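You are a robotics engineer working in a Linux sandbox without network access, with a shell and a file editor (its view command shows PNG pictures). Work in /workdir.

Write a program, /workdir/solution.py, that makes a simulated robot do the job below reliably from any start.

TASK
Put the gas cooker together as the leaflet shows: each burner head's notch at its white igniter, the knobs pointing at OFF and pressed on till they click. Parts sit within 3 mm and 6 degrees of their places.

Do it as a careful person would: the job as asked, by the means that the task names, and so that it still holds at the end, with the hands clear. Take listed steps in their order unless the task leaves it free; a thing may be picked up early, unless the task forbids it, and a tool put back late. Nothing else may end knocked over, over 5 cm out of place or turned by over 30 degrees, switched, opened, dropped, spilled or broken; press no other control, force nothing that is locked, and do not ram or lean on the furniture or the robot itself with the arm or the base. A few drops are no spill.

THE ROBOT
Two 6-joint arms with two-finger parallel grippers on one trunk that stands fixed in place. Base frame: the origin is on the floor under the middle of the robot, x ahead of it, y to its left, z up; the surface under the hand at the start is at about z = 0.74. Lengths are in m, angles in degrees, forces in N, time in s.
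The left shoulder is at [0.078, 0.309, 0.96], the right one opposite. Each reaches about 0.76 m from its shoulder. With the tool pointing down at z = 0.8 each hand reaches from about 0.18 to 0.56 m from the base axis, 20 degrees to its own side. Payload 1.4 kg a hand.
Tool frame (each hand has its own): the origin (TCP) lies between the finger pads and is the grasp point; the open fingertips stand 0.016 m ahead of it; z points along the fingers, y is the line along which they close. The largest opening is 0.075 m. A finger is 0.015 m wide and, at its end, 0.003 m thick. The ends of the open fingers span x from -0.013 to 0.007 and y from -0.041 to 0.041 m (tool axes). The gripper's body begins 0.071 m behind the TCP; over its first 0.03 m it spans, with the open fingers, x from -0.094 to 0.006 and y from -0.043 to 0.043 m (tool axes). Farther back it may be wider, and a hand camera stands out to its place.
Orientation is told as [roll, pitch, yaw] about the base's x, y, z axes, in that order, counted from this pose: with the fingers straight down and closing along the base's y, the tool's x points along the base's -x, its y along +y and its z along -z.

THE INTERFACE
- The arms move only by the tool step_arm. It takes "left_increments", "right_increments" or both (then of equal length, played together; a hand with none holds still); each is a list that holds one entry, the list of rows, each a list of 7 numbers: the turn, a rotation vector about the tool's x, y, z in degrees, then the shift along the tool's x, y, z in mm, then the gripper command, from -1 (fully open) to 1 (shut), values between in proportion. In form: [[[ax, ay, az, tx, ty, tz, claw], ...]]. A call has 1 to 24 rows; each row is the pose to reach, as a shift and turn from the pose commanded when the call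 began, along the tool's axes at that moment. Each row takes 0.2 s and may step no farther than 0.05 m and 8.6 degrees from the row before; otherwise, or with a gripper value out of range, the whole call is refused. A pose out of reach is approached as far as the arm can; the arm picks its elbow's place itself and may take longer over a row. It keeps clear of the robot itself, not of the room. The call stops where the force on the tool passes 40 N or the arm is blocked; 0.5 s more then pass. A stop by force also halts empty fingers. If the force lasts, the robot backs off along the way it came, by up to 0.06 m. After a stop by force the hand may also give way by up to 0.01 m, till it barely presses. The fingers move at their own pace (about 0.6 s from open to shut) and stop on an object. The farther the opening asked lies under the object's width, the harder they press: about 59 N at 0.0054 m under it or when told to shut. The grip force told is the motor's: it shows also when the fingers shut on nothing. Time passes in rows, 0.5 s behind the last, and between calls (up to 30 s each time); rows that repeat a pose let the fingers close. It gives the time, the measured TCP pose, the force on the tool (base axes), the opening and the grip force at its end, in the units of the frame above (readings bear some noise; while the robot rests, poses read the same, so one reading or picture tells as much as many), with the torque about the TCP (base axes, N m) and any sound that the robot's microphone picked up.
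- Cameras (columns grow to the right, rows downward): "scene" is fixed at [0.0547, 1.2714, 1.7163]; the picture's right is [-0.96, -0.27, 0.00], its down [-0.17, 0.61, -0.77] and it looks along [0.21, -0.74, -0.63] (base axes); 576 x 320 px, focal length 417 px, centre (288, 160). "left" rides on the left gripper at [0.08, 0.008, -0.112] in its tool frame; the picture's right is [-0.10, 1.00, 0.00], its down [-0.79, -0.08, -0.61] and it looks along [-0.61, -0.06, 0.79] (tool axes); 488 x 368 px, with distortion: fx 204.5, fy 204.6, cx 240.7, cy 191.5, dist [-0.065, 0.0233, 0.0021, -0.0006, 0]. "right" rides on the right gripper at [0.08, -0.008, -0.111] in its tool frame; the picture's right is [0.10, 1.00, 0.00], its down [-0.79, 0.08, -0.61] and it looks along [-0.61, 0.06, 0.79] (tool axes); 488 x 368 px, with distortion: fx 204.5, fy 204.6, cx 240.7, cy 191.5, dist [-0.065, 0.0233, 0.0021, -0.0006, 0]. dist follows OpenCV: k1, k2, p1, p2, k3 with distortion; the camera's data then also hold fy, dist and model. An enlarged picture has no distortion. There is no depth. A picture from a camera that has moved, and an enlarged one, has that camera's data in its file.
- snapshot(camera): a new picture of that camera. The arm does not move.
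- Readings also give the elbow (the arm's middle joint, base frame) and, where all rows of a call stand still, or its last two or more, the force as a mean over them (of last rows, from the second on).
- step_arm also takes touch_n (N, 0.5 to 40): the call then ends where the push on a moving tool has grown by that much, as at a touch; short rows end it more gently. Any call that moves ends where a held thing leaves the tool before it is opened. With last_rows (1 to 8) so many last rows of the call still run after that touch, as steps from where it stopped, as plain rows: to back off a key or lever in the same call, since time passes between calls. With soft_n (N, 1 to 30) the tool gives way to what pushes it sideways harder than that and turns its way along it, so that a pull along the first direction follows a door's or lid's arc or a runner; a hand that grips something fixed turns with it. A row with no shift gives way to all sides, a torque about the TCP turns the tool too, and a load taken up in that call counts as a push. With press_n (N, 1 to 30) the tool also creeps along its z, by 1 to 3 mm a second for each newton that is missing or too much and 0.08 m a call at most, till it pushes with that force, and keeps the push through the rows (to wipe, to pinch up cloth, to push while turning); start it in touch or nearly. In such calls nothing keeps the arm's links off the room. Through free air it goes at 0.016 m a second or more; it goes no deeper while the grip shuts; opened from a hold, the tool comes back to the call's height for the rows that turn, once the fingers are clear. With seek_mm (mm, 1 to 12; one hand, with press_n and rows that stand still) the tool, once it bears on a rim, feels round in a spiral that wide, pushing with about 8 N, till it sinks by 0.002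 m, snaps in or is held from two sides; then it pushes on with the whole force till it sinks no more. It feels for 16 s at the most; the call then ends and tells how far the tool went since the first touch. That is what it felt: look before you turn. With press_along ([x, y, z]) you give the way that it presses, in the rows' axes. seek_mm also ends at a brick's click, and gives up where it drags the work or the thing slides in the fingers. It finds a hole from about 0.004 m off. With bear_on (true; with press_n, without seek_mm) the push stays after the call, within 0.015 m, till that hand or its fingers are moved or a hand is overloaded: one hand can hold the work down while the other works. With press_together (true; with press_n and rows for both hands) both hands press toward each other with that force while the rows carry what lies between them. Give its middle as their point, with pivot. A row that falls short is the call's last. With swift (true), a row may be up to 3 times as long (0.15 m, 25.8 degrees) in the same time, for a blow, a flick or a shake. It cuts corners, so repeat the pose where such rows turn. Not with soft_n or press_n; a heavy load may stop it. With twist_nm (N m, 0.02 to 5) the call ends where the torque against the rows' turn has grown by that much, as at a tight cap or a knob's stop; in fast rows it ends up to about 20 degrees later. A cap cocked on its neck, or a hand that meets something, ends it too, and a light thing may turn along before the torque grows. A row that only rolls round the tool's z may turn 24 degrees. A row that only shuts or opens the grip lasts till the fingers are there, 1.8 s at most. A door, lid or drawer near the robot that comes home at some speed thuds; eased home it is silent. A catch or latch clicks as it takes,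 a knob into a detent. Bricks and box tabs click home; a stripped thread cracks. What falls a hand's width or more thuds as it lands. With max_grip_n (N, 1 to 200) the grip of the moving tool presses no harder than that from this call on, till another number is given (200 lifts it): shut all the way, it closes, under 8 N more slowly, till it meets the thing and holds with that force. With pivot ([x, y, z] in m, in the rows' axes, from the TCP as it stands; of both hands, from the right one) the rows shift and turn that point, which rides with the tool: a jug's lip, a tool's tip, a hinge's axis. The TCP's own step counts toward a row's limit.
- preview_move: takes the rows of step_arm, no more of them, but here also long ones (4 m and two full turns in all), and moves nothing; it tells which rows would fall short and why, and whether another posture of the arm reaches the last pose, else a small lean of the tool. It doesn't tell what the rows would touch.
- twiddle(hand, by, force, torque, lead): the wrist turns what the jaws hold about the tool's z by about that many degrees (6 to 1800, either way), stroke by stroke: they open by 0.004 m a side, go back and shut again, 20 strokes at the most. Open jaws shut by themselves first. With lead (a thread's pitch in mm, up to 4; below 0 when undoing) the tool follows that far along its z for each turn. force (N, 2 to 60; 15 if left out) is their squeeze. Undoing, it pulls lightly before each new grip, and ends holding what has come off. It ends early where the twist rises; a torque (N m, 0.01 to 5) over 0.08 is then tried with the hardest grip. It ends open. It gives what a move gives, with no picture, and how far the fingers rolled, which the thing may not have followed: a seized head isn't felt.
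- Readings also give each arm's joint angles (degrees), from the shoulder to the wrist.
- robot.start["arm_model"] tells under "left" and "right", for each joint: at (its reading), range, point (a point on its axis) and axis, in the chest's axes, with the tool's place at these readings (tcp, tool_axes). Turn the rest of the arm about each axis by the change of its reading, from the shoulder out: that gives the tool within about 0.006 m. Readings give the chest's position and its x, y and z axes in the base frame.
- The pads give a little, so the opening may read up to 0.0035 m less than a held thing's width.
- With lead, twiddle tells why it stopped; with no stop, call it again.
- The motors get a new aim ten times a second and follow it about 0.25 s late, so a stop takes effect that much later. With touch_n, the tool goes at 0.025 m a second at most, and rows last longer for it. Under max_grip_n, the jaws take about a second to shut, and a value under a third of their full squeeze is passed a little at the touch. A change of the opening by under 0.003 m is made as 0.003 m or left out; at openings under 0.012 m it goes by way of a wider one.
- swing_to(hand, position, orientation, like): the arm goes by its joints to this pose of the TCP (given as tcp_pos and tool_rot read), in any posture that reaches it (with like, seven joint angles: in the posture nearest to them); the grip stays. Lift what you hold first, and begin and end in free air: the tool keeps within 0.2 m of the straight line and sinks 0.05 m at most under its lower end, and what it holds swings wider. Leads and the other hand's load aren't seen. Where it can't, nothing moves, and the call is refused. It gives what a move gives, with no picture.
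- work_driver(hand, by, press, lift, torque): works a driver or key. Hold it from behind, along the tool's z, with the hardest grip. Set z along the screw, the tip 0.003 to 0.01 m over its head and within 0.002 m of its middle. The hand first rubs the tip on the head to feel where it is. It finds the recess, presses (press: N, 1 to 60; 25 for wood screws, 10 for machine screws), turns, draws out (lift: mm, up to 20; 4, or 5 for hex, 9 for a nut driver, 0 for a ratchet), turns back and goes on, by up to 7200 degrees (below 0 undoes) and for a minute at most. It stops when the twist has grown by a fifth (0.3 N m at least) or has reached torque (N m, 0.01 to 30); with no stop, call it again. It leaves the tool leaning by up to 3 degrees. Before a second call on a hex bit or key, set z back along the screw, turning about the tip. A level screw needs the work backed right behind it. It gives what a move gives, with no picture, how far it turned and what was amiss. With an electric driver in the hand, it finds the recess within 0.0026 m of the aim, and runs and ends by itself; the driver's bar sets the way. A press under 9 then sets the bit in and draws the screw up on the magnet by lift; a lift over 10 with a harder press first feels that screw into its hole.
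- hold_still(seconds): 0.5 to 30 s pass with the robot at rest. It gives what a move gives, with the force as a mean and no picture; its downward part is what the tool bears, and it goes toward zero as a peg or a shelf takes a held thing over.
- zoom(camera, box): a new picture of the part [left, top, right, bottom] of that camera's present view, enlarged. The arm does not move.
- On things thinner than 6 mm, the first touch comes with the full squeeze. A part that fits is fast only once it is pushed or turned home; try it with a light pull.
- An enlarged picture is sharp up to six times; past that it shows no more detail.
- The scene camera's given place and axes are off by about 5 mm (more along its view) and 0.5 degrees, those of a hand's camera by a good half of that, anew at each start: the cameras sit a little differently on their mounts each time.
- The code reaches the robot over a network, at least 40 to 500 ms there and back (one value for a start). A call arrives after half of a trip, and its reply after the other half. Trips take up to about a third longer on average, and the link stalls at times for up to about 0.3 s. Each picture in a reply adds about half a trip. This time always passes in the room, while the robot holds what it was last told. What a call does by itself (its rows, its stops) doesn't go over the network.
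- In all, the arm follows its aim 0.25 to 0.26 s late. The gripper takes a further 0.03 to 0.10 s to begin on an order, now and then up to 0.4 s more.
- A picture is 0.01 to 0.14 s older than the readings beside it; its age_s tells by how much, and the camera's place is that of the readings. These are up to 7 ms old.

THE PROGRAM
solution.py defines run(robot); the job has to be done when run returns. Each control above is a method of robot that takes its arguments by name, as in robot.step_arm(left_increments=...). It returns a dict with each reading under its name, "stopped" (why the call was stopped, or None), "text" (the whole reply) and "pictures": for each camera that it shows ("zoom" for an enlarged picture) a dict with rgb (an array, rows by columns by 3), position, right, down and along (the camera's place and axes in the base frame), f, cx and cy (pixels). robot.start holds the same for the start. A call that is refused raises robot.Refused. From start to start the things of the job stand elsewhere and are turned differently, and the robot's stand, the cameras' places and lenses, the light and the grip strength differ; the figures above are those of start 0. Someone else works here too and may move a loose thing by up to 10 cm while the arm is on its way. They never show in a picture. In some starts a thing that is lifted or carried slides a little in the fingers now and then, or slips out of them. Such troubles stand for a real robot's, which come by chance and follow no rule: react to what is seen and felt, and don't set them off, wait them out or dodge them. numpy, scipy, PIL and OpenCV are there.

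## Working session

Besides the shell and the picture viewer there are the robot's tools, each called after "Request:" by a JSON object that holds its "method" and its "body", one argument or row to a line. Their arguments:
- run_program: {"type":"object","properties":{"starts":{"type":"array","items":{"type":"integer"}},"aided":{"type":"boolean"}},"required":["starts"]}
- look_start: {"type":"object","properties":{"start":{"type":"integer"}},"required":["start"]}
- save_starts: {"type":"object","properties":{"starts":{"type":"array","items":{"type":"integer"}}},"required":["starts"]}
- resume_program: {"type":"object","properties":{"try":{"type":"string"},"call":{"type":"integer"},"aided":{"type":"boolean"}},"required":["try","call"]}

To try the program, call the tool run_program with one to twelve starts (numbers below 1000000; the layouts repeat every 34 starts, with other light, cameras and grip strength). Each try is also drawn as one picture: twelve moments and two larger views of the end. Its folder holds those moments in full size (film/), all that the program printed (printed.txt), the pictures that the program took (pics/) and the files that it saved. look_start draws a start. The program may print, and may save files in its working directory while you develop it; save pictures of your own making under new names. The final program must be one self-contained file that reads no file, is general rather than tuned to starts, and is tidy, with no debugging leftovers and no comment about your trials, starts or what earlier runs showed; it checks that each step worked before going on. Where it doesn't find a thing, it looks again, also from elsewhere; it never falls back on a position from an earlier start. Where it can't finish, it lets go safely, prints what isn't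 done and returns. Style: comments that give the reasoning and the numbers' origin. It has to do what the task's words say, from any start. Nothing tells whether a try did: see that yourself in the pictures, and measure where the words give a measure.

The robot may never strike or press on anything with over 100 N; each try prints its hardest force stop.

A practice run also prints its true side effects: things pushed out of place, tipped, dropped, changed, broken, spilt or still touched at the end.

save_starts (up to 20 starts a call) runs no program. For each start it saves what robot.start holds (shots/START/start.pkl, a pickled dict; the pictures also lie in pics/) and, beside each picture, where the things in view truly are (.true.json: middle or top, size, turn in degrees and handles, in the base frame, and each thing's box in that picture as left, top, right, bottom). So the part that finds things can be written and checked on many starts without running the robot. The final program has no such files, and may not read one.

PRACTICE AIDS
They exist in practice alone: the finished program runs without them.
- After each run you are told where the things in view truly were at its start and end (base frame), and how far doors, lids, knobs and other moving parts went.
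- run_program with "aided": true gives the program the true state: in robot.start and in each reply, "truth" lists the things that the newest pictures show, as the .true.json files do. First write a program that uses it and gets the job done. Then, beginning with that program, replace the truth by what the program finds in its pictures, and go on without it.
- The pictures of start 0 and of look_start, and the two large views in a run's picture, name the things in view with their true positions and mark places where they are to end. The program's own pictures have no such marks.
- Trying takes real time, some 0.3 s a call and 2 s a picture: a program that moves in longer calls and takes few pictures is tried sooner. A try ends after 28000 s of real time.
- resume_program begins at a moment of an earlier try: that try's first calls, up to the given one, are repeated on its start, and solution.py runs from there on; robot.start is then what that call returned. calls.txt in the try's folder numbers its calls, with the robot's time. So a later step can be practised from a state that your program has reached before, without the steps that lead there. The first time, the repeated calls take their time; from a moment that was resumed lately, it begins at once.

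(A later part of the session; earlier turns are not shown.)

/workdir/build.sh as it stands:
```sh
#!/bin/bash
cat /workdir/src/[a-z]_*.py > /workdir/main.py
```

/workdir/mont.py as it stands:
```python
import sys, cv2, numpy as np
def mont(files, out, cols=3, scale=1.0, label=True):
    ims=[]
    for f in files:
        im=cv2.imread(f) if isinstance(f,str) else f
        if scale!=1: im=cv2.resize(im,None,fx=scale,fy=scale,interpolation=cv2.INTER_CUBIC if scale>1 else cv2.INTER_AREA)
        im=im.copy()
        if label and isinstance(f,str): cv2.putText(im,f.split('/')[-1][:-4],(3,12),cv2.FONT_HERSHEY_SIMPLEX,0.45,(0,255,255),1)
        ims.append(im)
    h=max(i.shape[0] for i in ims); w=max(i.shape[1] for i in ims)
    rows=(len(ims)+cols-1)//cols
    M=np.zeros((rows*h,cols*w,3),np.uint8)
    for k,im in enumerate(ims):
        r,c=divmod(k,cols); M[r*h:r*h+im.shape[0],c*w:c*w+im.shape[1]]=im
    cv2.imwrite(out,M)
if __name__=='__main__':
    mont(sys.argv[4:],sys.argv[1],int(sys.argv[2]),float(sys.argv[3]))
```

```bash
cd /workdir && grep -n "leant" src/*.py; for r in 036 039 040 042 050; do echo "$r: $(ls -d runs/${r}_start* | wc -l) runs, with leant: $(grep -l leant runs/${r}_start*/out.txt 2>/dev/null | wc -l)"; done; grep -H "leant" runs/03[5-9]_start*/out.txt runs/04*_start*/out.txt runs/050_start*/out.txt 2>/dev/null | sed 's/"[a-z]* joints allow[^"]*",//g' | cut -c1-200 | head -30; cat src/d_arm.py
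```

```text
036: 6 runs, with leant: 0
039: 4 runs, with leant: 0
040: 12 runs, with leant: 0
042: 3 runs, with leant: 0
050: 10 runs, with leant: 0
# ---------------------------------------------------------------- the arms

# The chain of robot.start["arm_model"]: azimuth, shoulder, elbow, wrist pitch, yaw and roll.
UPPER, FORE, BEND = 0.264, math.hypot(0.06, 0.245), math.atan2(0.06, 0.245)
WRIST, TOOL = 0.0741, np.array([0.044, 0, 0.1663])
LOW = np.array([-110, -84, 22, -86, -86, -116]) * DEG   # the joints' ranges, less about 2 degrees
HIGH = np.array([110, 114, 170, 86, 86, 116]) * DEG
FRICTION = np.array([0.17, 0.8, 0.55, 0.45, 0.55, 0.4]) * DEG   # how far each joint trails its command
YIELD = np.array([0, 0.7, 0.62, 3.4, 3.4, 3.4]) * DEG   # how far it gives way per N m, from its force readings
PLAY = 0.14 * DEG                                       # the azimuth's gear play, to each side
OPEN = 0.075
FLIP = np.diag([-1.0, 1, -1])                           # the tool's axes at roll = pitch = yaw = 0


def forward(q):
    """The tool's pose, from the foot of the arm."""
    a, b, c = q[1], q[1] + q[2], q[1] + q[2] + q[3]
    out = 0.02 + UPPER * math.sin(a) + FORE * math.sin(b - BEND) + WRIST * math.sin(c)
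    up = UPPER * math.cos(a) + FORE * math.cos(b - BEND) + WRIST * math.cos(c)
    R = turn_z(q[0]) @ turn_y(c) @ turn_x(q[4]) @ turn_z(q[5])
    return pose(R, np.array([out * math.cos(q[0]), out * math.sin(q[0]), up]) + R @ TOOL)


def backward(T):
    """The joint angles for a tool pose, elbow up; None if the arm is too short."""
    x, y, z = T[:3, 3] - T[:3, :3] @ TOOL
    azimuth = math.atan2(y, x)
    R = turn_z(-azimuth) @ T[:3, :3]
    pitch = math.atan2(R[0, 2], R[2, 2]) % (2 * math.pi)
    out, up = math.hypot(x, y) - 0.02 - WRIST * math.sin(pitch), z - WRIST * math.cos(pitch)
    cosine = (out * out + up * up - UPPER ** 2 - FORE ** 2) / (2 * UPPER * FORE)
    if abs(cosine) > 1:
        return None
    bend = math.acos(cosine)
    shoulder = math.atan2(out, up) - math.atan2(FORE * math.sin(bend), UPPER + FORE * cosine)
    return np.array([azimuth, shoulder, bend + BEND, pitch - shoulder - bend - BEND,
                     -math.asin(max(-1.0, min(1.0, R[1, 2]))), math.atan2(R[1, 0], R[1, 1])])


class Arm:
    """One arm with its camera.  `q` are the joints as read; `tool` is where the hand really is."""

    def __init__(self, robot, name, error):
        self.robot, self.name = robot, name
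        self.foot = np.array([0.06, 0.3 if name == "left" else -0.3, 0.96])
        self.error = error                              # six joint offsets and a shift of the foot
        # Beyond the load's sag, a joint's command less its reading is friction times its direction plus a rest.
        self.lag = np.column_stack([FRICTION, 0 * FRICTION])
        self.lag_doubt = np.array([np.diag([0.3 * f, 0.3 * f]) ** 2 for f in FRICTION])
        self.q, self.play, self.opening = None, 0.0, OPEN
        self.latched = False                            # whether a snap was heard, and no pop since
        self.note(robot.start)
        self.aim = None                                 # the joints last commanded, where known
        self.lens = View(robot.start["pictures"][name])
        self.mount = inverse(self.tool) @ self.lens.told    # the camera in the tool's frame
        self.load = None                                # the part in the fingers
        self.shunned = []                               # tool poses at which the present part has gone wrong

    def note(self, reply):
        j, side = np.array(reply[self.name + "_joint angles"]) * DEG, np.sign(-self.foot[1])
        q = np.array([side * j[0], j[1], j[3], j[4], side * (j[5] - 90 * DEG), side * j[6]])
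        if self.q is not None:                          # the arm trails the motor by the play
            self.play = np.clip(self.play - (q[0] - self.q[0]), -PLAY, PLAY)
        self.q, self.width, self.reply = q, reply[self.name + "_width"], reply
        for sound in re.findall("snap|click|pop", "".join(re.findall("heard:.*", reply.get("text", "")))):
            self.latched = sound != "pop"

    def as_read(self, q):
        """The tool's pose as the robot itself reckons it."""
        return shifted(forward(q), self.foot)

    def tool_at(self, q, play=0.0):
        q = q + self.error[:6]
        q[0] += play
        return shifted(forward(q), self.foot + self.error[6:])

    @property
    def tool(self):
        return self.tool_at(self.q, self.play)

    @property
    def eye(self):
        return self.tool @ self.mount

    def joints(self, T, margin=0.0):
        """The readings that put the tool at T; None if out of reach."""
        q = backward(shifted(T, -self.foot - self.error[6:]))
        if q is not None:
            q -= self.error[:6]
            if (q > LOW + margin).all() and (q < HIGH - margin).all():
                return q
        return None

    def line(self, start, end):
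        """Joint angles along the straight way between two tool poses."""
        way = between(start, end)
        count = 1 + int(np.linalg.norm(way[:3]) / 0.015)
        if self.joints(end) is None:
            raise Trouble("out of reach")
        return [self.joints_near(start @ from_vector(way * k / count)) for k in range(1, count + 1)]

    def joints_near(self, T):
        """Joints for T; where that is out of reach, for a pose that leans out more and lies nearer."""
        out = (T[:3, 3] - self.foot) * (1, 1, 0)
        out /= np.linalg.norm(out)
        for k in range(25):
            q = self.joints(pose(turn(np.cross(out, UP) * k * 2 * DEG) @ T[:3, :3], T[:3, 3] - k * 2 * MM * out))
            if q is not None:
                return q
        raise Trouble("out of reach")

    def load_to(self, place):
        """The tool's pose that brings the load to `place`; at the end of the reach it may tilt by 3 degrees."""
        across = np.cross(place[:3, 3] - self.foot, UP)
        across /= np.linalg.norm(across)
        for tilt in np.arange(0, 3.1, 0.5) * DEG:
            T = pose(turn(tilt * across) @ place[:3, :3], place[:3, 3]) @ inverse(self.load.held)
            if self.joints(T) is not None:
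                return T
        raise Trouble("out of reach")

    def order(self, control, **arguments):
        """Call a control that moves the arm; it has to run to its end."""
        self.aim = None
        try:
            self.note(control(**arguments))
        except self.robot.Refused as refusal:
            raise Trouble(f"a move was refused: {refusal}") from None
        if self.reply["stopped"] or "out of reach" in self.reply["text"]:
            raise Trouble(f"a move ended early: {self.reply['stopped'] or 'out of reach'}")

    def swing(self, q):
        """An absolute move; it also makes the commanded pose known again."""
        T = self.as_read(q)
        R = T[:3, :3] @ FLIP
        angles = math.atan2(R[2, 1], R[2, 2]), -math.asin(R[2, 0]), math.atan2(R[1, 0], R[0, 0])
        self.order(self.robot.swing_to, hand=self.name, position=T[:3, 3].tolist(),
                   orientation=[a / DEG for a in angles], like=list(self.reply[self.name + "_joint angles"]))
        self.aim = q

    def rows(self, start, poses):
        """The argument of step_arm that leads from one commanded pose through others."""
        ways, claw = [between(start, T) for T in poses], 1 - 2 * self.opening / OPEN
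        return {self.name + "_increments": [[[*(w[3:] / DEG).tolist(), *(w[:3] / MM).tolist(), claw] for w in ways]]}

    def commanded(self):
        if self.aim is None:
            self.swing(self.q)
        return forward(self.aim)

    def may_go(self, *poses):
        """Ask the robot whether it would let the tool go through these poses."""
        start, postures = self.commanded(), [self.joints(T) for T in poses]
        if any(q is None for q in postures):
            return False
        return "short" not in self.robot.preview_move(**self.rows(start, map(forward, postures)))["text"]

    def send(self, aims, **options):
        """Command joint angles, one set a row."""
        poses = [self.commanded()]
        for q in aims:                                  # split what exceeds a row's 50 mm and 8.6 degrees
            last = poses[-1]
            way = between(last, forward(q))
            count = 1 + int(max(np.linalg.norm(way[:3]) / 0.048, np.linalg.norm(way[3:]) / (8.3 * DEG)))
            poses += [last @ from_vector(way * k / count) for k in range(1, count + 1)]
        for first in range(1, len(poses), 24):
            self.order(self.robot.step_arm, **self.rows(poses[first - 1], poses[first:first + 24]), **options)
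        self.aim = aims[-1]

    def sag(self, q, push=0.0):
        """How far each joint has to be commanded ahead to bear the load, or to push it down (N)."""
        if self.load is None:
            return np.zeros(6)
        here, *nudged = ((forward(q + nudge) @ self.load.held)[2, 3] for nudge in 1e-4 * np.eye(7, 6, -1))
        return YIELD * (self.load.kind.weight - push) * (np.array(nudged) - here) / 1e-4

    def follow(self, path, speed=0.15, free=True, push=0.0):
        """Move through joint angles, each joint commanded ahead by its friction, its sag and its play.

        In `free` air the arm has to arrive, and its lag there refines the friction figures."""
        self.commanded()
        here = self.q + [self.play, 0, 0, 0, 0, 0]
        path = np.array([here, *path])
        ways = [between(forward(a), forward(b)) for a, b in zip(path, path[1:])]
        # Turning the hand by a radian counts like 0.25 m of travel.
        ends = np.cumsum([0] + [max(np.linalg.norm(w[:3]), 0.25 * np.linalg.norm(w[3:]), 1e-6) for w in ways])
        count = math.ceil(ends[-1] / (0.2 * speed))
        if count > 2:                                   # start and stop at half speed
            marks = np.r_[0, np.arange(0.5, count), count] / count
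        else:
            marks = np.arange(count + 1) / count
        steps = np.column_stack([np.interp(marks * ends[-1], ends, column) for column in path.T])
        moves = np.diff(steps, axis=0)
        moving = np.abs(moves).sum(0) > 0.05 * DEG      # less is below what a joint can do
        aims = steps[1:] + np.sign(moves) * moving * self.lag[:, 0] + self.lag[:, 1]
        aims += [self.sag(q, push) for q in steps[1:]]
        aims[:, 0] += np.sign(moves[:, 0]) * PLAY if moving[0] else -self.play
        self.send(aims)
        self.lag_doubt[:, 1, 1] += ends[-1] * (0.5 * FRICTION) ** 2
        if free:
            lag = self.aim - self.q - self.sag(self.q)
            if np.abs(lag).max() > 4 * DEG:
                self.aim = None
                raise Trouble("the arm fell short")
            last = moves[-2:].sum(0)
            for j in np.flatnonzero((np.abs(last) > 0.5 * DEG) & (last * moves[-1] > 0)):
                rate, doubt = np.array([np.sign(last[j]), 1]), self.lag_doubt[j]
                gain = doubt @ rate / (rate @ doubt @ rate + (0.25 * DEG) ** 2)
                self.lag[j] += gain * (lag[j] - rate @ self.lag[j])
                doubt -= np.outer(gain, rate @ doubt)

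    def hold(self, part):
        """Note a new load, or None; the joints' sag changes with it."""
        self.load, self.latched = part, self.latched and part is None
        self.lag[:, 1] = 0
        self.lag_doubt[:, 0, 1] = self.lag_doubt[:, 1, 0] = 0
        self.lag_doubt[:, 1, 1] = (FRICTION * (0.4 if part else 0.3)) ** 2

    def move(self, *poses, speed=0.08, free=True):
        """Go in straight lines through the tool poses."""
        self.follow([q for a, b in zip((self.tool, *poses), poses) for q in self.line(a, b)], speed, free)

    def rub(self, middle, radius):
        """Slide the load round a tool pose and back to it, pressed just hard enough to drop into a hole."""
        angles = np.linspace(0, 4 * math.pi, 25)
        shifts = [turn_z(a) @ (radius * math.sin(a / 4) ** 0.5, 0, 0) for a in angles[:-1]] + [0]
        self.follow([self.joints_near(shifted(middle, shift)) for shift in shifts], 0.01, False, push=1.2)

    def press(self, force, goal):
        """Push the load straight down with this force, follow it to a tool pose, and ease off there.

        Each joint is commanded ahead by just what it will yield, so the hand neither leans nor slides."""
        end = self.joints_near(goal)
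        postures = np.vstack([[self.q] * 4, np.linspace(self.q, end, 4), [end] * 7])
        shares = np.r_[1:7, 6, 6, 6:-1:-1] / 6
        try:
            self.send([np.clip(q + self.sag(q, force * share), LOW, HIGH) for q, share in zip(postures, shares)])
        except Trouble:                                 # the robot may take so long a lead for a blocked arm
            self.swing(end)

    def set_fingers(self, opening):
        """Open or shut on the spot."""
        self.commanded()
        self.opening = opening
        self.send([self.aim] * 2)

    def picture(self, points=None, margin=0.0):
        """A picture from the hand: all of it, or enlarged round world points."""
        box = None
        if points is not None:
            points = carried(inverse(self.eye), points)
            pixels, size = self.lens.project(points), self.lens.size
            pad = margin / np.linalg.norm(points, axis=1).min() * self.lens.focal[0]
            low, high = np.maximum(pixels.min(0) - pad, 0), np.minimum(pixels.max(0) + pad, size)
            half = size / 2 * max(1 / 6, *((high - low) / size))    # sharp up to six times
            middle = np.clip((low + high) / 2, half, size - half)
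            if half[0] < 0.4 * size[0]:
                box = [*(middle - half).tolist(), *(middle + half).tolist()]
        reply = self.robot.zoom(camera=self.name, box=box) if box else self.robot.snapshot(camera=self.name)
        return View(reply["pictures"]["zoom" if box else self.name])
```

```bash
cd /workdir && ./build.sh && cp main.py solution.py && cp main.py tmp/main_v55.py && awk 'length>120' solution.py | wc -l && (python -m pyflakes solution.py 2>/dev/null; true) && grep -nE "open\(|pickle|truth|harness|import os|import sys" solution.py
```

```text
0
1337:    # The robot keeps the hand off its body by the readings, which may lie a centimetre from the truth.
```

Request:
{"method": "run_program", "body": {
  "starts": [254,255,256,257,258,259,260,261,262,263,264,265]
}}

```text
start 254: the program ran to its end; ended at 567 s after 499 calls; force stops 0; side effects: none; picture: runs/055_start254/film.png
truly, at the start (base frame, m): gas cooker middle [0.595, 0.13, 0.786], turned -91.0 degrees; burner tray middle [0.466, 0.63, 0.747], turned -76.0 degrees; large burner head middle [0.38, -0.092, 0.753], turned -14.0 degrees; brass flame ring middle [0.399, 0.0, 0.747], turned -105.0 degrees; large burner cap middle [0.564, 0.398, 0.747], turned -176.0 degrees; pan support middle [0.668, 0.551, 0.77], turned 30.0 degrees; burner tray middle [0.491, -0.311, 0.747], turned -106.0 degrees; small burner head middle [0.422, 0.44, 0.753], turned 117.0 degrees; small burner cap middle [0.417, 0.13, 0.747], turned -89.0 degrees; pan support middle [0.685, -0.266, 0.77], turned -73.0 degrees; control knob middle [0.351, 0.131, 0.75], turned 133.0 degrees; control knob middle [0.392, 0.206, 0.75], turned -94.0 degrees
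truly, at the end (base frame, m): gas cooker middle [0.595, 0.13, 0.786], turned -91.0 degrees; burner tray middle [0.633, 0.243, 0.809], turned -118.0 degrees; large burner head middle [0.633, 0.242, 0.823], turned -91.0 degrees; brass flame ring middle [0.633, 0.242, 0.837], turned -77.0 degrees; large burner cap middle [0.632, 0.242, 0.846], turned 175.0 degrees; pan support middle [0.632, 0.244, 0.832], turned 0.0 degrees; burner tray middle [0.629, 0.038, 0.809], turned -68.0 degrees; small burner head middle [0.63, 0.038, 0.823], turned -93.0 degrees; small burner cap middle [0.631, 0.038, 0.837], turned -82.0 degrees; pan support middle [0.629, 0.038, 0.832], turned -1.0 degrees
The cooker is put together.

start 255: the program ran to its end; ended at 575 s after 462 calls; force stops 0; side effects: none; picture: runs/055_start255/film.png
truly, at the start (base frame, m): gas cooker middle [0.595, 0.204, 0.786], turned -91.0 degrees; burner tray middle [0.442, 0.646, 0.747], turned 172.0 degrees; large burner head middle [0.369, -0.037, 0.753], turned 167.0 degrees; brass flame ring middle [0.395, 0.067, 0.747], turned -83.0 degrees; large burner cap middle [0.379, 0.456, 0.747], turned -81.0 degrees; pan support middle [0.638, 0.635, 0.77], turned 148.0 degrees; burner tray middle [0.416, -0.185, 0.747], turned -108.0 degrees; small burner head middle [0.458, 0.479, 0.753], turned -4.0 degrees; small burner cap middle [0.381, 0.145, 0.747], turned -89.0 degrees; pan support middle [0.638, -0.131, 0.77], turned 138.0 degrees; control knob middle [0.397, 0.209, 0.75], turned -83.0 degrees; control knob middle [0.4, 0.273, 0.75], turned -50.0 degrees
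truly, at the end (base frame, m): gas cooker middle [0.595, 0.204, 0.786], turned -91.0 degrees; burner tray middle [0.633, 0.316, 0.809], turned 120.0 degrees; large burner head middle [0.633, 0.316, 0.823], turned -91.0 degrees; brass flame ring middle [0.633, 0.316, 0.837], turned -44.0 degrees; large burner cap middle [0.633, 0.317, 0.846], turned -102.0 degrees; pan support middle [0.632, 0.315, 0.832], turned 179.0 degrees; burner tray middle [0.629, 0.112, 0.809], turned -98.0 degrees; small burner head middle [0.63, 0.113, 0.823], turned -90.0 degrees; small burner cap middle [0.63, 0.113, 0.837], turned -78.0 degrees; pan support middle [0.627, 0.111, 0.832], turned 179.0 degrees; control knob middle [0.505, 0.171, 0.816], turned -91.0 degrees; control knob middle [0.506, 0.263, 0.816], turned -93.0 degrees
The cooker is put together.

start 256: the program ran to its end; ended at 583 s after 530 calls; force stops 0; side effects: none; picture: runs/055_start256/film.png
truly, at the start (base frame, m): gas cooker middle [0.584, 0.149, 0.786], turned -82.0 degrees; burner tray middle [0.447, 0.616, 0.747], turned -180.0 degrees; large burner head middle [0.439, -0.175, 0.753], turned 173.0 degrees; brass flame ring middle [0.319, -0.021, 0.747], turned 169.0 degrees; large burner cap middle [0.54, 0.439, 0.747], turned -17.0 degrees; pan support middle [0.711, 0.615, 0.77], turned -117.0 degrees; burner tray middle [0.439, -0.32, 0.747], turned -119.0 degrees; small burner head middle [0.398, 0.48, 0.753], turned -174.0 degrees; small burner cap middle [0.366, 0.083, 0.747], turned -79.0 degrees; pan support middle [0.726, -0.188, 0.77], turned -5.0 degrees; control knob middle [0.39, 0.241, 0.75], turned -92.0 degrees; control knob middle [0.379, 0.176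, 0.75], turned 57.0 degrees
truly, at the end (base frame, m): gas cooker middle [0.584, 0.149, 0.786], turned -82.0 degrees; burner tray middle [0.603, 0.267, 0.809], turned 139.0 degrees; large burner head middle [0.603, 0.266, 0.823], turned -82.0 degrees; brass flame ring middle [0.602, 0.267, 0.837], turned -143.0 degrees; large burner cap middle [0.602, 0.267, 0.846], turned -38.0 degrees; pan support middle [0.602, 0.268, 0.832], turned -172.0 degrees; burner tray middle [0.632, 0.064, 0.809], turned -99.0 degrees; small burner head middle [0.633, 0.064, 0.823], turned -81.0 degrees; small burner cap middle [0.633, 0.064, 0.837], turned -60.0 degrees; pan support middle [0.633, 0.064, 0.832], turned 8.0 degrees; control knob middle [0.487, 0.193, 0.816], turned -82.0 degrees; control knob middle [0.5, 0.102, 0.816], turned -82.0 degrees
The cooker is put together.

start 257: the program ran to its end; ended at 610 s after 468 calls; force stops 0; side effects: none; picture: runs/055_start257/film.png
truly, at the start (base frame, m): gas cooker middle [0.472, 0.112, 0.786], turned -92.0 degrees; burner tray middle [0.3, 0.614, 0.747], turned -148.0 degrees; large burner head middle [0.29, -0.074, 0.753], turned -17.0 degrees; brass flame ring middle [0.26, 0.047, 0.747], turned -74.0 degrees; large burner cap middle [0.533, 0.45, 0.747], turned 175.0 degrees; pan support middle [0.498, 0.643, 0.77], turned 166.0 degrees; burner tray middle [0.369, -0.223, 0.747], turned 72.0 degrees; small burner head middle [0.337, 0.438, 0.753], turned 76.0 degrees; small burner cap middle [0.284, 0.13, 0.747], turned -103.0 degrees; pan support middle [0.595, -0.231, 0.77], turned 5.0 degrees; control knob middle [0.272, 0.205, 0.75], turned -132.0 degrees; control knob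 middle [0.294, 0.368, 0.75], turned -80.0 degrees
truly, at the end (base frame, m): gas cooker middle [0.472, 0.112, 0.786], turned -92.0 degrees; burner tray middle [0.511, 0.224, 0.809], turned 151.0 degrees; large burner head middle [0.512, 0.224, 0.823], turned -92.0 degrees; brass flame ring middle [0.511, 0.225, 0.837], turned 55.0 degrees; large burner cap middle [0.511, 0.225, 0.846], turned 143.0 degrees; pan support middle [0.512, 0.225, 0.832], turned 88.0 degrees; burner tray middle [0.504, 0.02, 0.809], turned 120.0 degrees; small burner head middle [0.505, 0.02, 0.823], turned -94.0 degrees; small burner cap middle [0.505, 0.019, 0.837], turned -145.0 degrees; pan support middle [0.505, 0.02, 0.832], turned 88.0 degrees; control knob middle [0.381, 0.08, 0.816], turned -91.0 degrees; control knob middle [0.384, 0.172, 0.816], turned -92.0 degrees
The cooker is put together.

start 258: the program ran to its end; ended at 597 s after 498 calls; force stops 0; side effects: none; picture: runs/055_start258/film.png
truly, at the start (base frame, m): gas cooker middle [0.517, 0.189, 0.786], turned -90.0 degrees; burner tray middle [0.326, 0.657, 0.747], turned -157.0 degrees; large burner head middle [0.33, -0.041, 0.753], turned -123.0 degrees; brass flame ring middle [0.327, 0.065, 0.747], turned -90.0 degrees; large burner cap middle [0.339, 0.368, 0.747], turned -78.0 degrees; pan support middle [0.518, 0.591, 0.77], turned -169.0 degrees; burner tray middle [0.363, -0.215, 0.747], turned -92.0 degrees; small burner head middle [0.339, 0.456, 0.753], turned -150.0 degrees; small burner cap middle [0.327, 0.14, 0.747], turned -90.0 degrees; pan support middle [0.61, -0.158, 0.77], turned 41.0 degrees; control knob middle [0.34, 0.206, 0.75], turned -164.0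 degrees; control knob middle [0.338, 0.274, 0.75], turned 142.0 degrees
truly, at the end (base frame, m): gas cooker middle [0.517, 0.189, 0.786], turned -90.0 degrees; burner tray middle [0.552, 0.302, 0.809], turned 153.0 degrees; large burner head middle [0.553, 0.302, 0.823], turned -90.0 degrees; brass flame ring middle [0.553, 0.302, 0.837], turned -90.0 degrees; large burner cap middle [0.553, 0.302, 0.846], turned -88.0 degrees; pan support middle [0.551, 0.301, 0.832], turned 180.0 degrees; burner tray middle [0.552, 0.098, 0.809], turned 10.0 degrees; small burner head middle [0.552, 0.098, 0.823], turned -90.0 degrees; small burner cap middle [0.552, 0.098, 0.837], turned -80.0 degrees; pan support middle [0.552, 0.098, 0.832], turned 90.0 degrees; control knob middle [0.427, 0.154, 0.816], turned -91.0 degrees; control knob middle [0.427, 0.246, 0.816], turned -90.0 degrees
The cooker is put together.

start 259: the program ran to its end; ended at 655 s after 508 calls; force stops 0; side effects: none; picture: runs/055_start259/film.png
truly, at the start (base frame, m): gas cooker middle [0.497, 0.205, 0.786], turned -89.0 degrees; burner tray middle [0.305, 0.614, 0.747], turned 92.0 degrees; large burner head middle [0.301, 0.016, 0.753], turned -106.0 degrees; brass flame ring middle [0.277, 0.115, 0.747], turned -90.0 degrees; large burner cap middle [0.267, 0.448, 0.747], turned -93.0 degrees; pan support middle [0.478, 0.672, 0.77], turned -102.0 degrees; burner tray middle [0.416, -0.153, 0.747], turned 142.0 degrees; small burner head middle [0.501, 0.523, 0.753], turned -176.0 degrees; small burner cap middle [0.27, 0.188, 0.747], turned -86.0 degrees; pan support middle [0.629, -0.162, 0.77], turned -161.0 degrees; control knob middle [0.293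, 0.259, 0.75], turned -91.0 degrees; control knob middle [0.316, 0.316, 0.75], turned -8.0 degrees
truly, at the end (base frame, m): gas cooker middle [0.497, 0.205, 0.786], turned -89.0 degrees; burner tray middle [0.531, 0.318, 0.809], turned 38.0 degrees; large burner head middle [0.531, 0.319, 0.823], turned -89.0 degrees; brass flame ring middle [0.531, 0.319, 0.837], turned -9.0 degrees; large burner cap middle [0.531, 0.318, 0.846], turned -162.0 degrees; pan support middle [0.529, 0.318, 0.832], turned -89.0 degrees; burner tray middle [0.534, 0.114, 0.809], turned 162.0 degrees; small burner head middle [0.535, 0.115, 0.823], turned -89.0 degrees; small burner cap middle [0.535, 0.115, 0.837], turned -34.0 degrees; pan support middle [0.533, 0.115, 0.832], turned -88.0 degrees; control knob middle [0.408, 0.169, 0.816], turned -89.0 degrees
Trying anew, as a move ended early: stopped in row 5 (left hand): the held thing left the tool; the commanded pose is now the measured one.
The cooker is put together.

start 260: the program ran to its end; ended at 632 s after 533 calls; force stops 0; side effects: none; picture: runs/055_start260/film.png
truly, at the start (base frame, m): gas cooker middle [0.466, 0.289, 0.786], turned -90.0 degrees; burner tray middle [0.306, 0.623, 0.747], turned 112.0 degrees; large burner head middle [0.407, 0.018, 0.753], turned 62.0 degrees; brass flame ring middle [0.295, 0.059, 0.747], turned -89.0 degrees; large burner cap middle [0.29, 0.393, 0.747], turned -81.0 degrees; pan support middle [0.6, 0.721, 0.77], turned -43.0 degrees; burner tray middle [0.361, -0.187, 0.747], turned -112.0 degrees; small burner head middle [0.265, 0.476, 0.753], turned -155.0 degrees; small burner cap middle [0.262, 0.173, 0.747], turned -77.0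 degrees; pan support middle [0.619, -0.062, 0.77], turned -106.0 degrees; control knob middle [0.293, 0.245, 0.75], turned 90.0 degrees; control knob middle [0.268, 0.319, 0.75], turned 179.0 degrees
truly, at the end (base frame, m): gas cooker middle [0.466, 0.289, 0.786], turned -90.0 degrees; burner tray middle [0.502, 0.401, 0.809], turned 75.0 degrees; large burner head middle [0.503, 0.401, 0.823], turned -90.0 degrees; brass flame ring middle [0.502, 0.401, 0.837], turned 11.0 degrees; large burner cap middle [0.502, 0.401, 0.846], turned -51.0 degrees; pan support middle [0.503, 0.4, 0.832], turned 0.0 degrees; burner tray middle [0.501, 0.197, 0.809], turned -12.0 degrees; small burner head middle [0.501, 0.198, 0.823], turned -91.0 degrees; small burner cap middle [0.502, 0.198, 0.837], turned -17.0 degrees; pan support middle [0.5, 0.196, 0.832], turned -91.0 degrees; control knob middle [0.377, 0.346, 0.816], turned -90.0 degrees
The cooker is put together.

start 261: the program ran to its end; ended at 588 s after 548 calls; force stops 0; side effects: none; picture: runs/055_start261/film.png
truly, at the start (base frame, m): gas cooker middle [0.432, 0.121, 0.786], turned -86.0 degrees; burner tray middle [0.375, 0.484, 0.747], turned -24.0 degrees; large burner head middle [0.238, -0.085, 0.753], turned -26.0 degrees; brass flame ring middle [0.431, -0.218, 0.747], turned -46.0 degrees; large burner cap middle [0.238, 0.265, 0.747], turned -83.0 degrees; pan support middle [0.59, 0.509, 0.77], turned -60.0 degrees; burner tray middle [0.293, -0.257, 0.747], turned -85.0 degrees; small burner head middle [0.207, 0.371, 0.753], turned -36.0 degrees; small burner cap middle [0.239, 0.023, 0.747], turned -177.0 degrees; pan support middle [0.474, -0.371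, 0.77], turned -18.0 degrees; control knob middle [0.25, 0.145, 0.75], turned -128.0 degrees; control knob middle [0.186, 0.183, 0.75], turned 121.0 degrees
truly, at the end (base frame, m): gas cooker middle [0.432, 0.121, 0.786], turned -86.0 degrees; burner tray middle [0.459, 0.236, 0.809], turned -47.0 degrees; pan support middle [0.459, 0.237, 0.832], turned -86.0 degrees; burner tray middle [0.474, 0.033, 0.809], turned 38.0 degrees; small burner head middle [0.475, 0.033, 0.823], turned -86.0 degrees; small burner cap middle [0.475, 0.033, 0.837], turned -134.0 degrees; pan support middle [0.473, 0.033, 0.832], turned 5.0 degrees; control knob middle [0.338, 0.171, 0.816], turned -86.0 degrees
Trying anew, as a move ended early: stopped in row 1 (left hand): the held thing left the tool; the commanded pose is now the measured one.
The cooker is put together.

start 262: the program ran to its end; ended at 532 s after 501 calls; force stops 0; side effects: none; picture: runs/055_start262/film.png
truly, at the start (base frame, m): gas cooker middle [0.544, 0.281, 0.786], turned -86.0 degrees; burner tray middle [0.416, 0.664, 0.747], turned -9.0 degrees; large burner head middle [0.53, -0.026, 0.753], turned 110.0 degrees; brass flame ring middle [0.315, 0.128, 0.747], turned -92.0 degrees; large burner cap middle [0.331, 0.407, 0.747], turned -91.0 degrees; pan support middle [0.714, 0.682, 0.77], turned -95.0 degrees; burner tray middle [0.4, -0.144, 0.747], turned 85.0 degrees; small burner head middle [0.354, 0.522, 0.753], turned 13.0 degrees; small burner cap middle [0.305, 0.017, 0.747], turned -139.0 degrees; pan support middle [0.601, -0.198, 0.77], turned 80.0 degrees; control knob middle [0.326, 0.249, 0.75], turned 111.0 degrees; control knob middle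 [0.335, 0.312, 0.75], turned -71.0 degrees
truly, at the end (base frame, m): gas cooker middle [0.544, 0.281, 0.786], turned -86.0 degrees; burner tray middle [0.572, 0.396, 0.809], turned -43.0 degrees; large burner head middle [0.573, 0.396, 0.823], turned -86.0 degrees; brass flame ring middle [0.573, 0.396, 0.837], turned -48.0 degrees; large burner cap middle [0.572, 0.396, 0.846], turned -106.0 degrees; pan support middle [0.572, 0.395, 0.832], turned -86.0 degrees; burner tray middle [0.585, 0.193, 0.809], turned 100.0 degrees; small burner head middle [0.586, 0.192, 0.823], turned -87.0 degrees; small burner cap middle [0.586, 0.192, 0.837], turned -104.0 degrees; pan support middle [0.586, 0.193, 0.832], turned 94.0 degrees; control knob middle [0.456, 0.24, 0.816], turned -87.0 degrees; control knob middle [0.451, 0.332, 0.816], turned -86.0 degrees
The cooker is put together.

start 263: the program ran to its end; ended at 848 s after 584 calls; force stops 0; side effects: none; picture: runs/055_start263/film.png
truly, at the start (base frame, m): gas cooker middle [0.587, 0.233, 0.786], turned 93.0 degrees; burner tray middle [0.512, 0.581, 0.747], turned -121.0 degrees; large burner head middle [0.401, -0.135, 0.753], turned 0.0 degrees; brass flame ring middle [0.445, -0.046, 0.747], turned -88.0 degrees; large burner cap middle [0.356, 0.349, 0.747], turned -80.0 degrees; pan support middle [0.716, 0.569, 0.77], turned 69.0 degrees; burner tray middle [0.477, -0.309, 0.747], turned 177.0 degrees; small burner head middle [0.363, 0.461, 0.753], turned 133.0 degrees; small burner cap middle [0.385, 0.063, 0.747], turned -48.0 degrees; pan support middle [0.651, -0.193, 0.77], turned 179.0 degrees; control knob middle [0.38, 0.153, 0.75], turned -102.0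 degrees; control knob middle [0.361, 0.243, 0.75], turned -47.0 degrees
truly, at the end (base frame, m): gas cooker middle [0.587, 0.233, 0.786], turned 93.0 degrees; burner tray middle [0.546, 0.322, 0.809], turned -142.0 degrees; large burner head middle [0.556, 0.118, 0.823], turned 93.0 degrees; brass flame ring middle [0.555, 0.118, 0.837], turned -73.0 degrees; large burner cap middle [0.556, 0.118, 0.846], turned -105.0 degrees; pan support middle [0.546, 0.322, 0.832], turned 2.0 degrees; burner tray middle [0.556, 0.117, 0.809], turned -138.0 degrees; small burner head middle [0.546, 0.322, 0.823], turned 92.0 degrees; small burner cap middle [0.546, 0.322, 0.837], turned 7.0 degrees; pan support middle [0.556, 0.117, 0.832], turned -177.0 degrees; control knob middle [0.675, 0.272, 0.816], turned 92.0 degrees; control knob middle [0.68, 0.18, 0.816], turned 92.0 degrees
The cooker is put together.

start 264: the program ran to its end; ended at 556 s after 489 calls; force stops 0; side effects: none; picture: runs/055_start264/film.png
truly, at the start (base frame, m): gas cooker middle [0.501, 0.187, 0.786], turned -92.0 degrees; burner tray middle [0.365, 0.72, 0.747], turned -74.0 degrees; large burner head middle [0.365, -0.119, 0.753], turned -153.0 degrees; brass flame ring middle [0.31, 0.057, 0.747], turned -88.0 degrees; large burner cap middle [0.315, 0.387, 0.747], turned -95.0 degrees; pan support middle [0.551, 0.523, 0.77], turned -9.0 degrees; burner tray middle [0.396, -0.311, 0.747], turned -92.0 degrees; small burner head middle [0.277, 0.464, 0.753], turned -87.0 degrees; small burner cap middle [0.286, 0.136, 0.747], turned -99.0 degrees; pan support middle [0.596, -0.195, 0.77], turned 136.0 degrees; control knob middle [0.275, 0.223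, 0.75], turned -82.0 degrees; control knob middle [0.299, 0.285, 0.75], turned 6.0 degrees
truly, at the end (base frame, m): gas cooker middle [0.501, 0.187, 0.786], turned -92.0 degrees; burner tray middle [0.541, 0.298, 0.809], turned -136.0 degrees; large burner head middle [0.542, 0.298, 0.823], turned -92.0 degrees; brass flame ring middle [0.542, 0.298, 0.837], turned -69.0 degrees; large burner cap middle [0.541, 0.298, 0.846], turned -97.0 degrees; pan support middle [0.541, 0.298, 0.832], turned -93.0 degrees; burner tray middle [0.533, 0.094, 0.809], turned -43.0 degrees; small burner head middle [0.533, 0.094, 0.823], turned -93.0 degrees; small burner cap middle [0.532, 0.094, 0.837], turned -62.0 degrees; pan support middle [0.532, 0.093, 0.832], turned 178.0 degrees; control knob middle [0.41, 0.156, 0.816], turned -93.0 degrees; control knob middle [0.413, 0.247, 0.816], turned -92.0 degrees
The cooker is put together.

start 265: the program ran to its end; ended at 542 s after 469 calls; force stops 0; side effects: none; picture: runs/055_start265/film.png
truly, at the start (base frame, m): gas cooker middle [0.508, 0.218, 0.786], turned -78.0 degrees; burner tray middle [0.365, 0.689, 0.747], turned -92.0 degrees; large burner head middle [0.281, -0.007, 0.753], turned 62.0 degrees; brass flame ring middle [0.265, 0.102, 0.747], turned -101.0 degrees; large burner cap middle [0.28, 0.455, 0.747], turned -107.0 degrees; pan support middle [0.604, 0.604, 0.77], turned 170.0 degrees; burner tray middle [0.364, -0.207, 0.747], turned 4.0 degrees; small burner head middle [0.426, 0.512, 0.753], turned 57.0 degrees; small burner cap middle [0.257, 0.203, 0.747], turned -93.0 degrees; pan support middle [0.56, -0.181, 0.77], turned -96.0 degrees; control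 knob middle [0.227, 0.265, 0.75], turned -104.0 degrees; control knob middle [0.297, 0.328, 0.75], turned -92.0 degrees
truly, at the end (base frame, m): gas cooker middle [0.507, 0.218, 0.786], turned -78.0 degrees; burner tray middle [0.518, 0.336, 0.809], turned -141.0 degrees; large burner head middle [0.518, 0.335, 0.823], turned -78.0 degrees; brass flame ring middle [0.518, 0.336, 0.837], turned -48.0 degrees; large burner cap middle [0.518, 0.336, 0.846], turned -165.0 degrees; pan support middle [0.517, 0.337, 0.832], turned 102.0 degrees; burner tray middle [0.561, 0.136, 0.809], turned 106.0 degrees; small burner head middle [0.561, 0.136, 0.823], turned -78.0 degrees; small burner cap middle [0.561, 0.137, 0.837], turned -40.0 degrees; pan support middle [0.561, 0.136, 0.832], turned -78.0 degrees; control knob middle [0.427, 0.164, 0.816], turned -78.0 degrees; control knob middle [0.408, 0.254, 0.816], turned -77.0 degrees
The cooker is put together.
```

```bash
cd /workdir; export PYTHONPATH=$PYTHONPATH:tmp:.
( echo ---254; python tmp/hid.py 055_start254 0.595 0.13 -91 knob 150; echo ---259; python tmp/hid.py 055_start259 0.497 0.205 -89 knob 150; echo ---260; python tmp/hid.py 055_start260 0.466 0.289 -90 knob 150 ) > tmp/hidA.txt 2>&1 &
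( for k in "large head:600" "flame ring:600" "large cap:60" "knob:150"; do echo "---261 $k"; python tmp/hid.py 055_start261 0.432 0.121 -86 "${k%:*}" ${k#*:}; cp tmp/h_055_start261.png "tmp/h261_$(echo ${k%:*} | tr ' ' _).png"; done ) > tmp/hidB.txt 2>&1; wait; cat tmp/hidA.txt tmp/hidB.txt
python mont.py tmp/m.png 3 0.6 tmp/h_055_start254.png tmp/h_055_start259.png tmp/h_055_start260.png tmp/h261_knob.png tmp/h261_large_head.png tmp/h261_large_cap.png; python mont.py tmp/m2.png 4 0.9 $(ls runs/055_start261/pics/*_zoom.png | tail -8)
```

```text
---254
471 (-46.0, -86.5) cq0.25 q0.82 k0.89 [ 3.6  2.1 -0.3] turn 1.2
517 (46.0, -86.5) cq0.37 q0.92 k0.94 [-0.6  0.3  0.4] turn -0.6
---259
479 (-46.0, -86.5) cq0.26 q0.53 k0.68 [ 5.3 -3.   0.2] turn 1.8
528 (46.0, -86.5) cq0.41 q0.78 k0.83 [-0.4  0.9  1.2] turn -0.5
---260
506 (-46.0, -86.5) cq0.22 q0.67 k0.74 [-4.9  7.7 -0.9] turn -0.6
553 (46.0, -86.5) cq0.25 q0.52 k0.69 [ 3.3  1.2 -0.6] turn 1.6
---261 large head:600
195 (-102.0, 39.5) cq0.26 q0.88 k0.65 [-0.5  0.7  0.4] turn 0.3
205 (-102.0, 39.5) cq0.33 q0.90 k0.89 [-0.4  0.6  0.3] turn 0.5
---261 flame ring:600
304 (-102.0, 39.5) cq0.25 q0.90 k0.00 [-0.3  1.9  0.2] turn -0.2
307 (-102.0, 39.5) cq0.33 q0.83 k0.00 [-0.3  2.   0.3] turn 0.0
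---261 large cap:60
569 (-102.0, 39.5) cq0.58 q0.59 k0.00 [1.1 2.  0.1] turn 0.0
578 (-102.0, 39.5) cq0.52 q0.73 k0.00 [1.  2.1 0.1] turn 0.0
584 (-102.0, 39.5) cq0.45 q0.79 k0.00 [1.  1.9 0.2] turn 0.0
587 (-102.0, 39.5) cq0.56 q0.69 k0.00 [1.1 2.  0.1] turn 0.0
---261 knob:150
518 (-46.0, -86.5) cq0.28 q0.89 k0.87 [ 1.5  1.  -0.7] turn 0.0
566 (46.0, -86.5) cq0.36 q0.83 k0.96 [0.  1.1 0.7] turn 0.1
```

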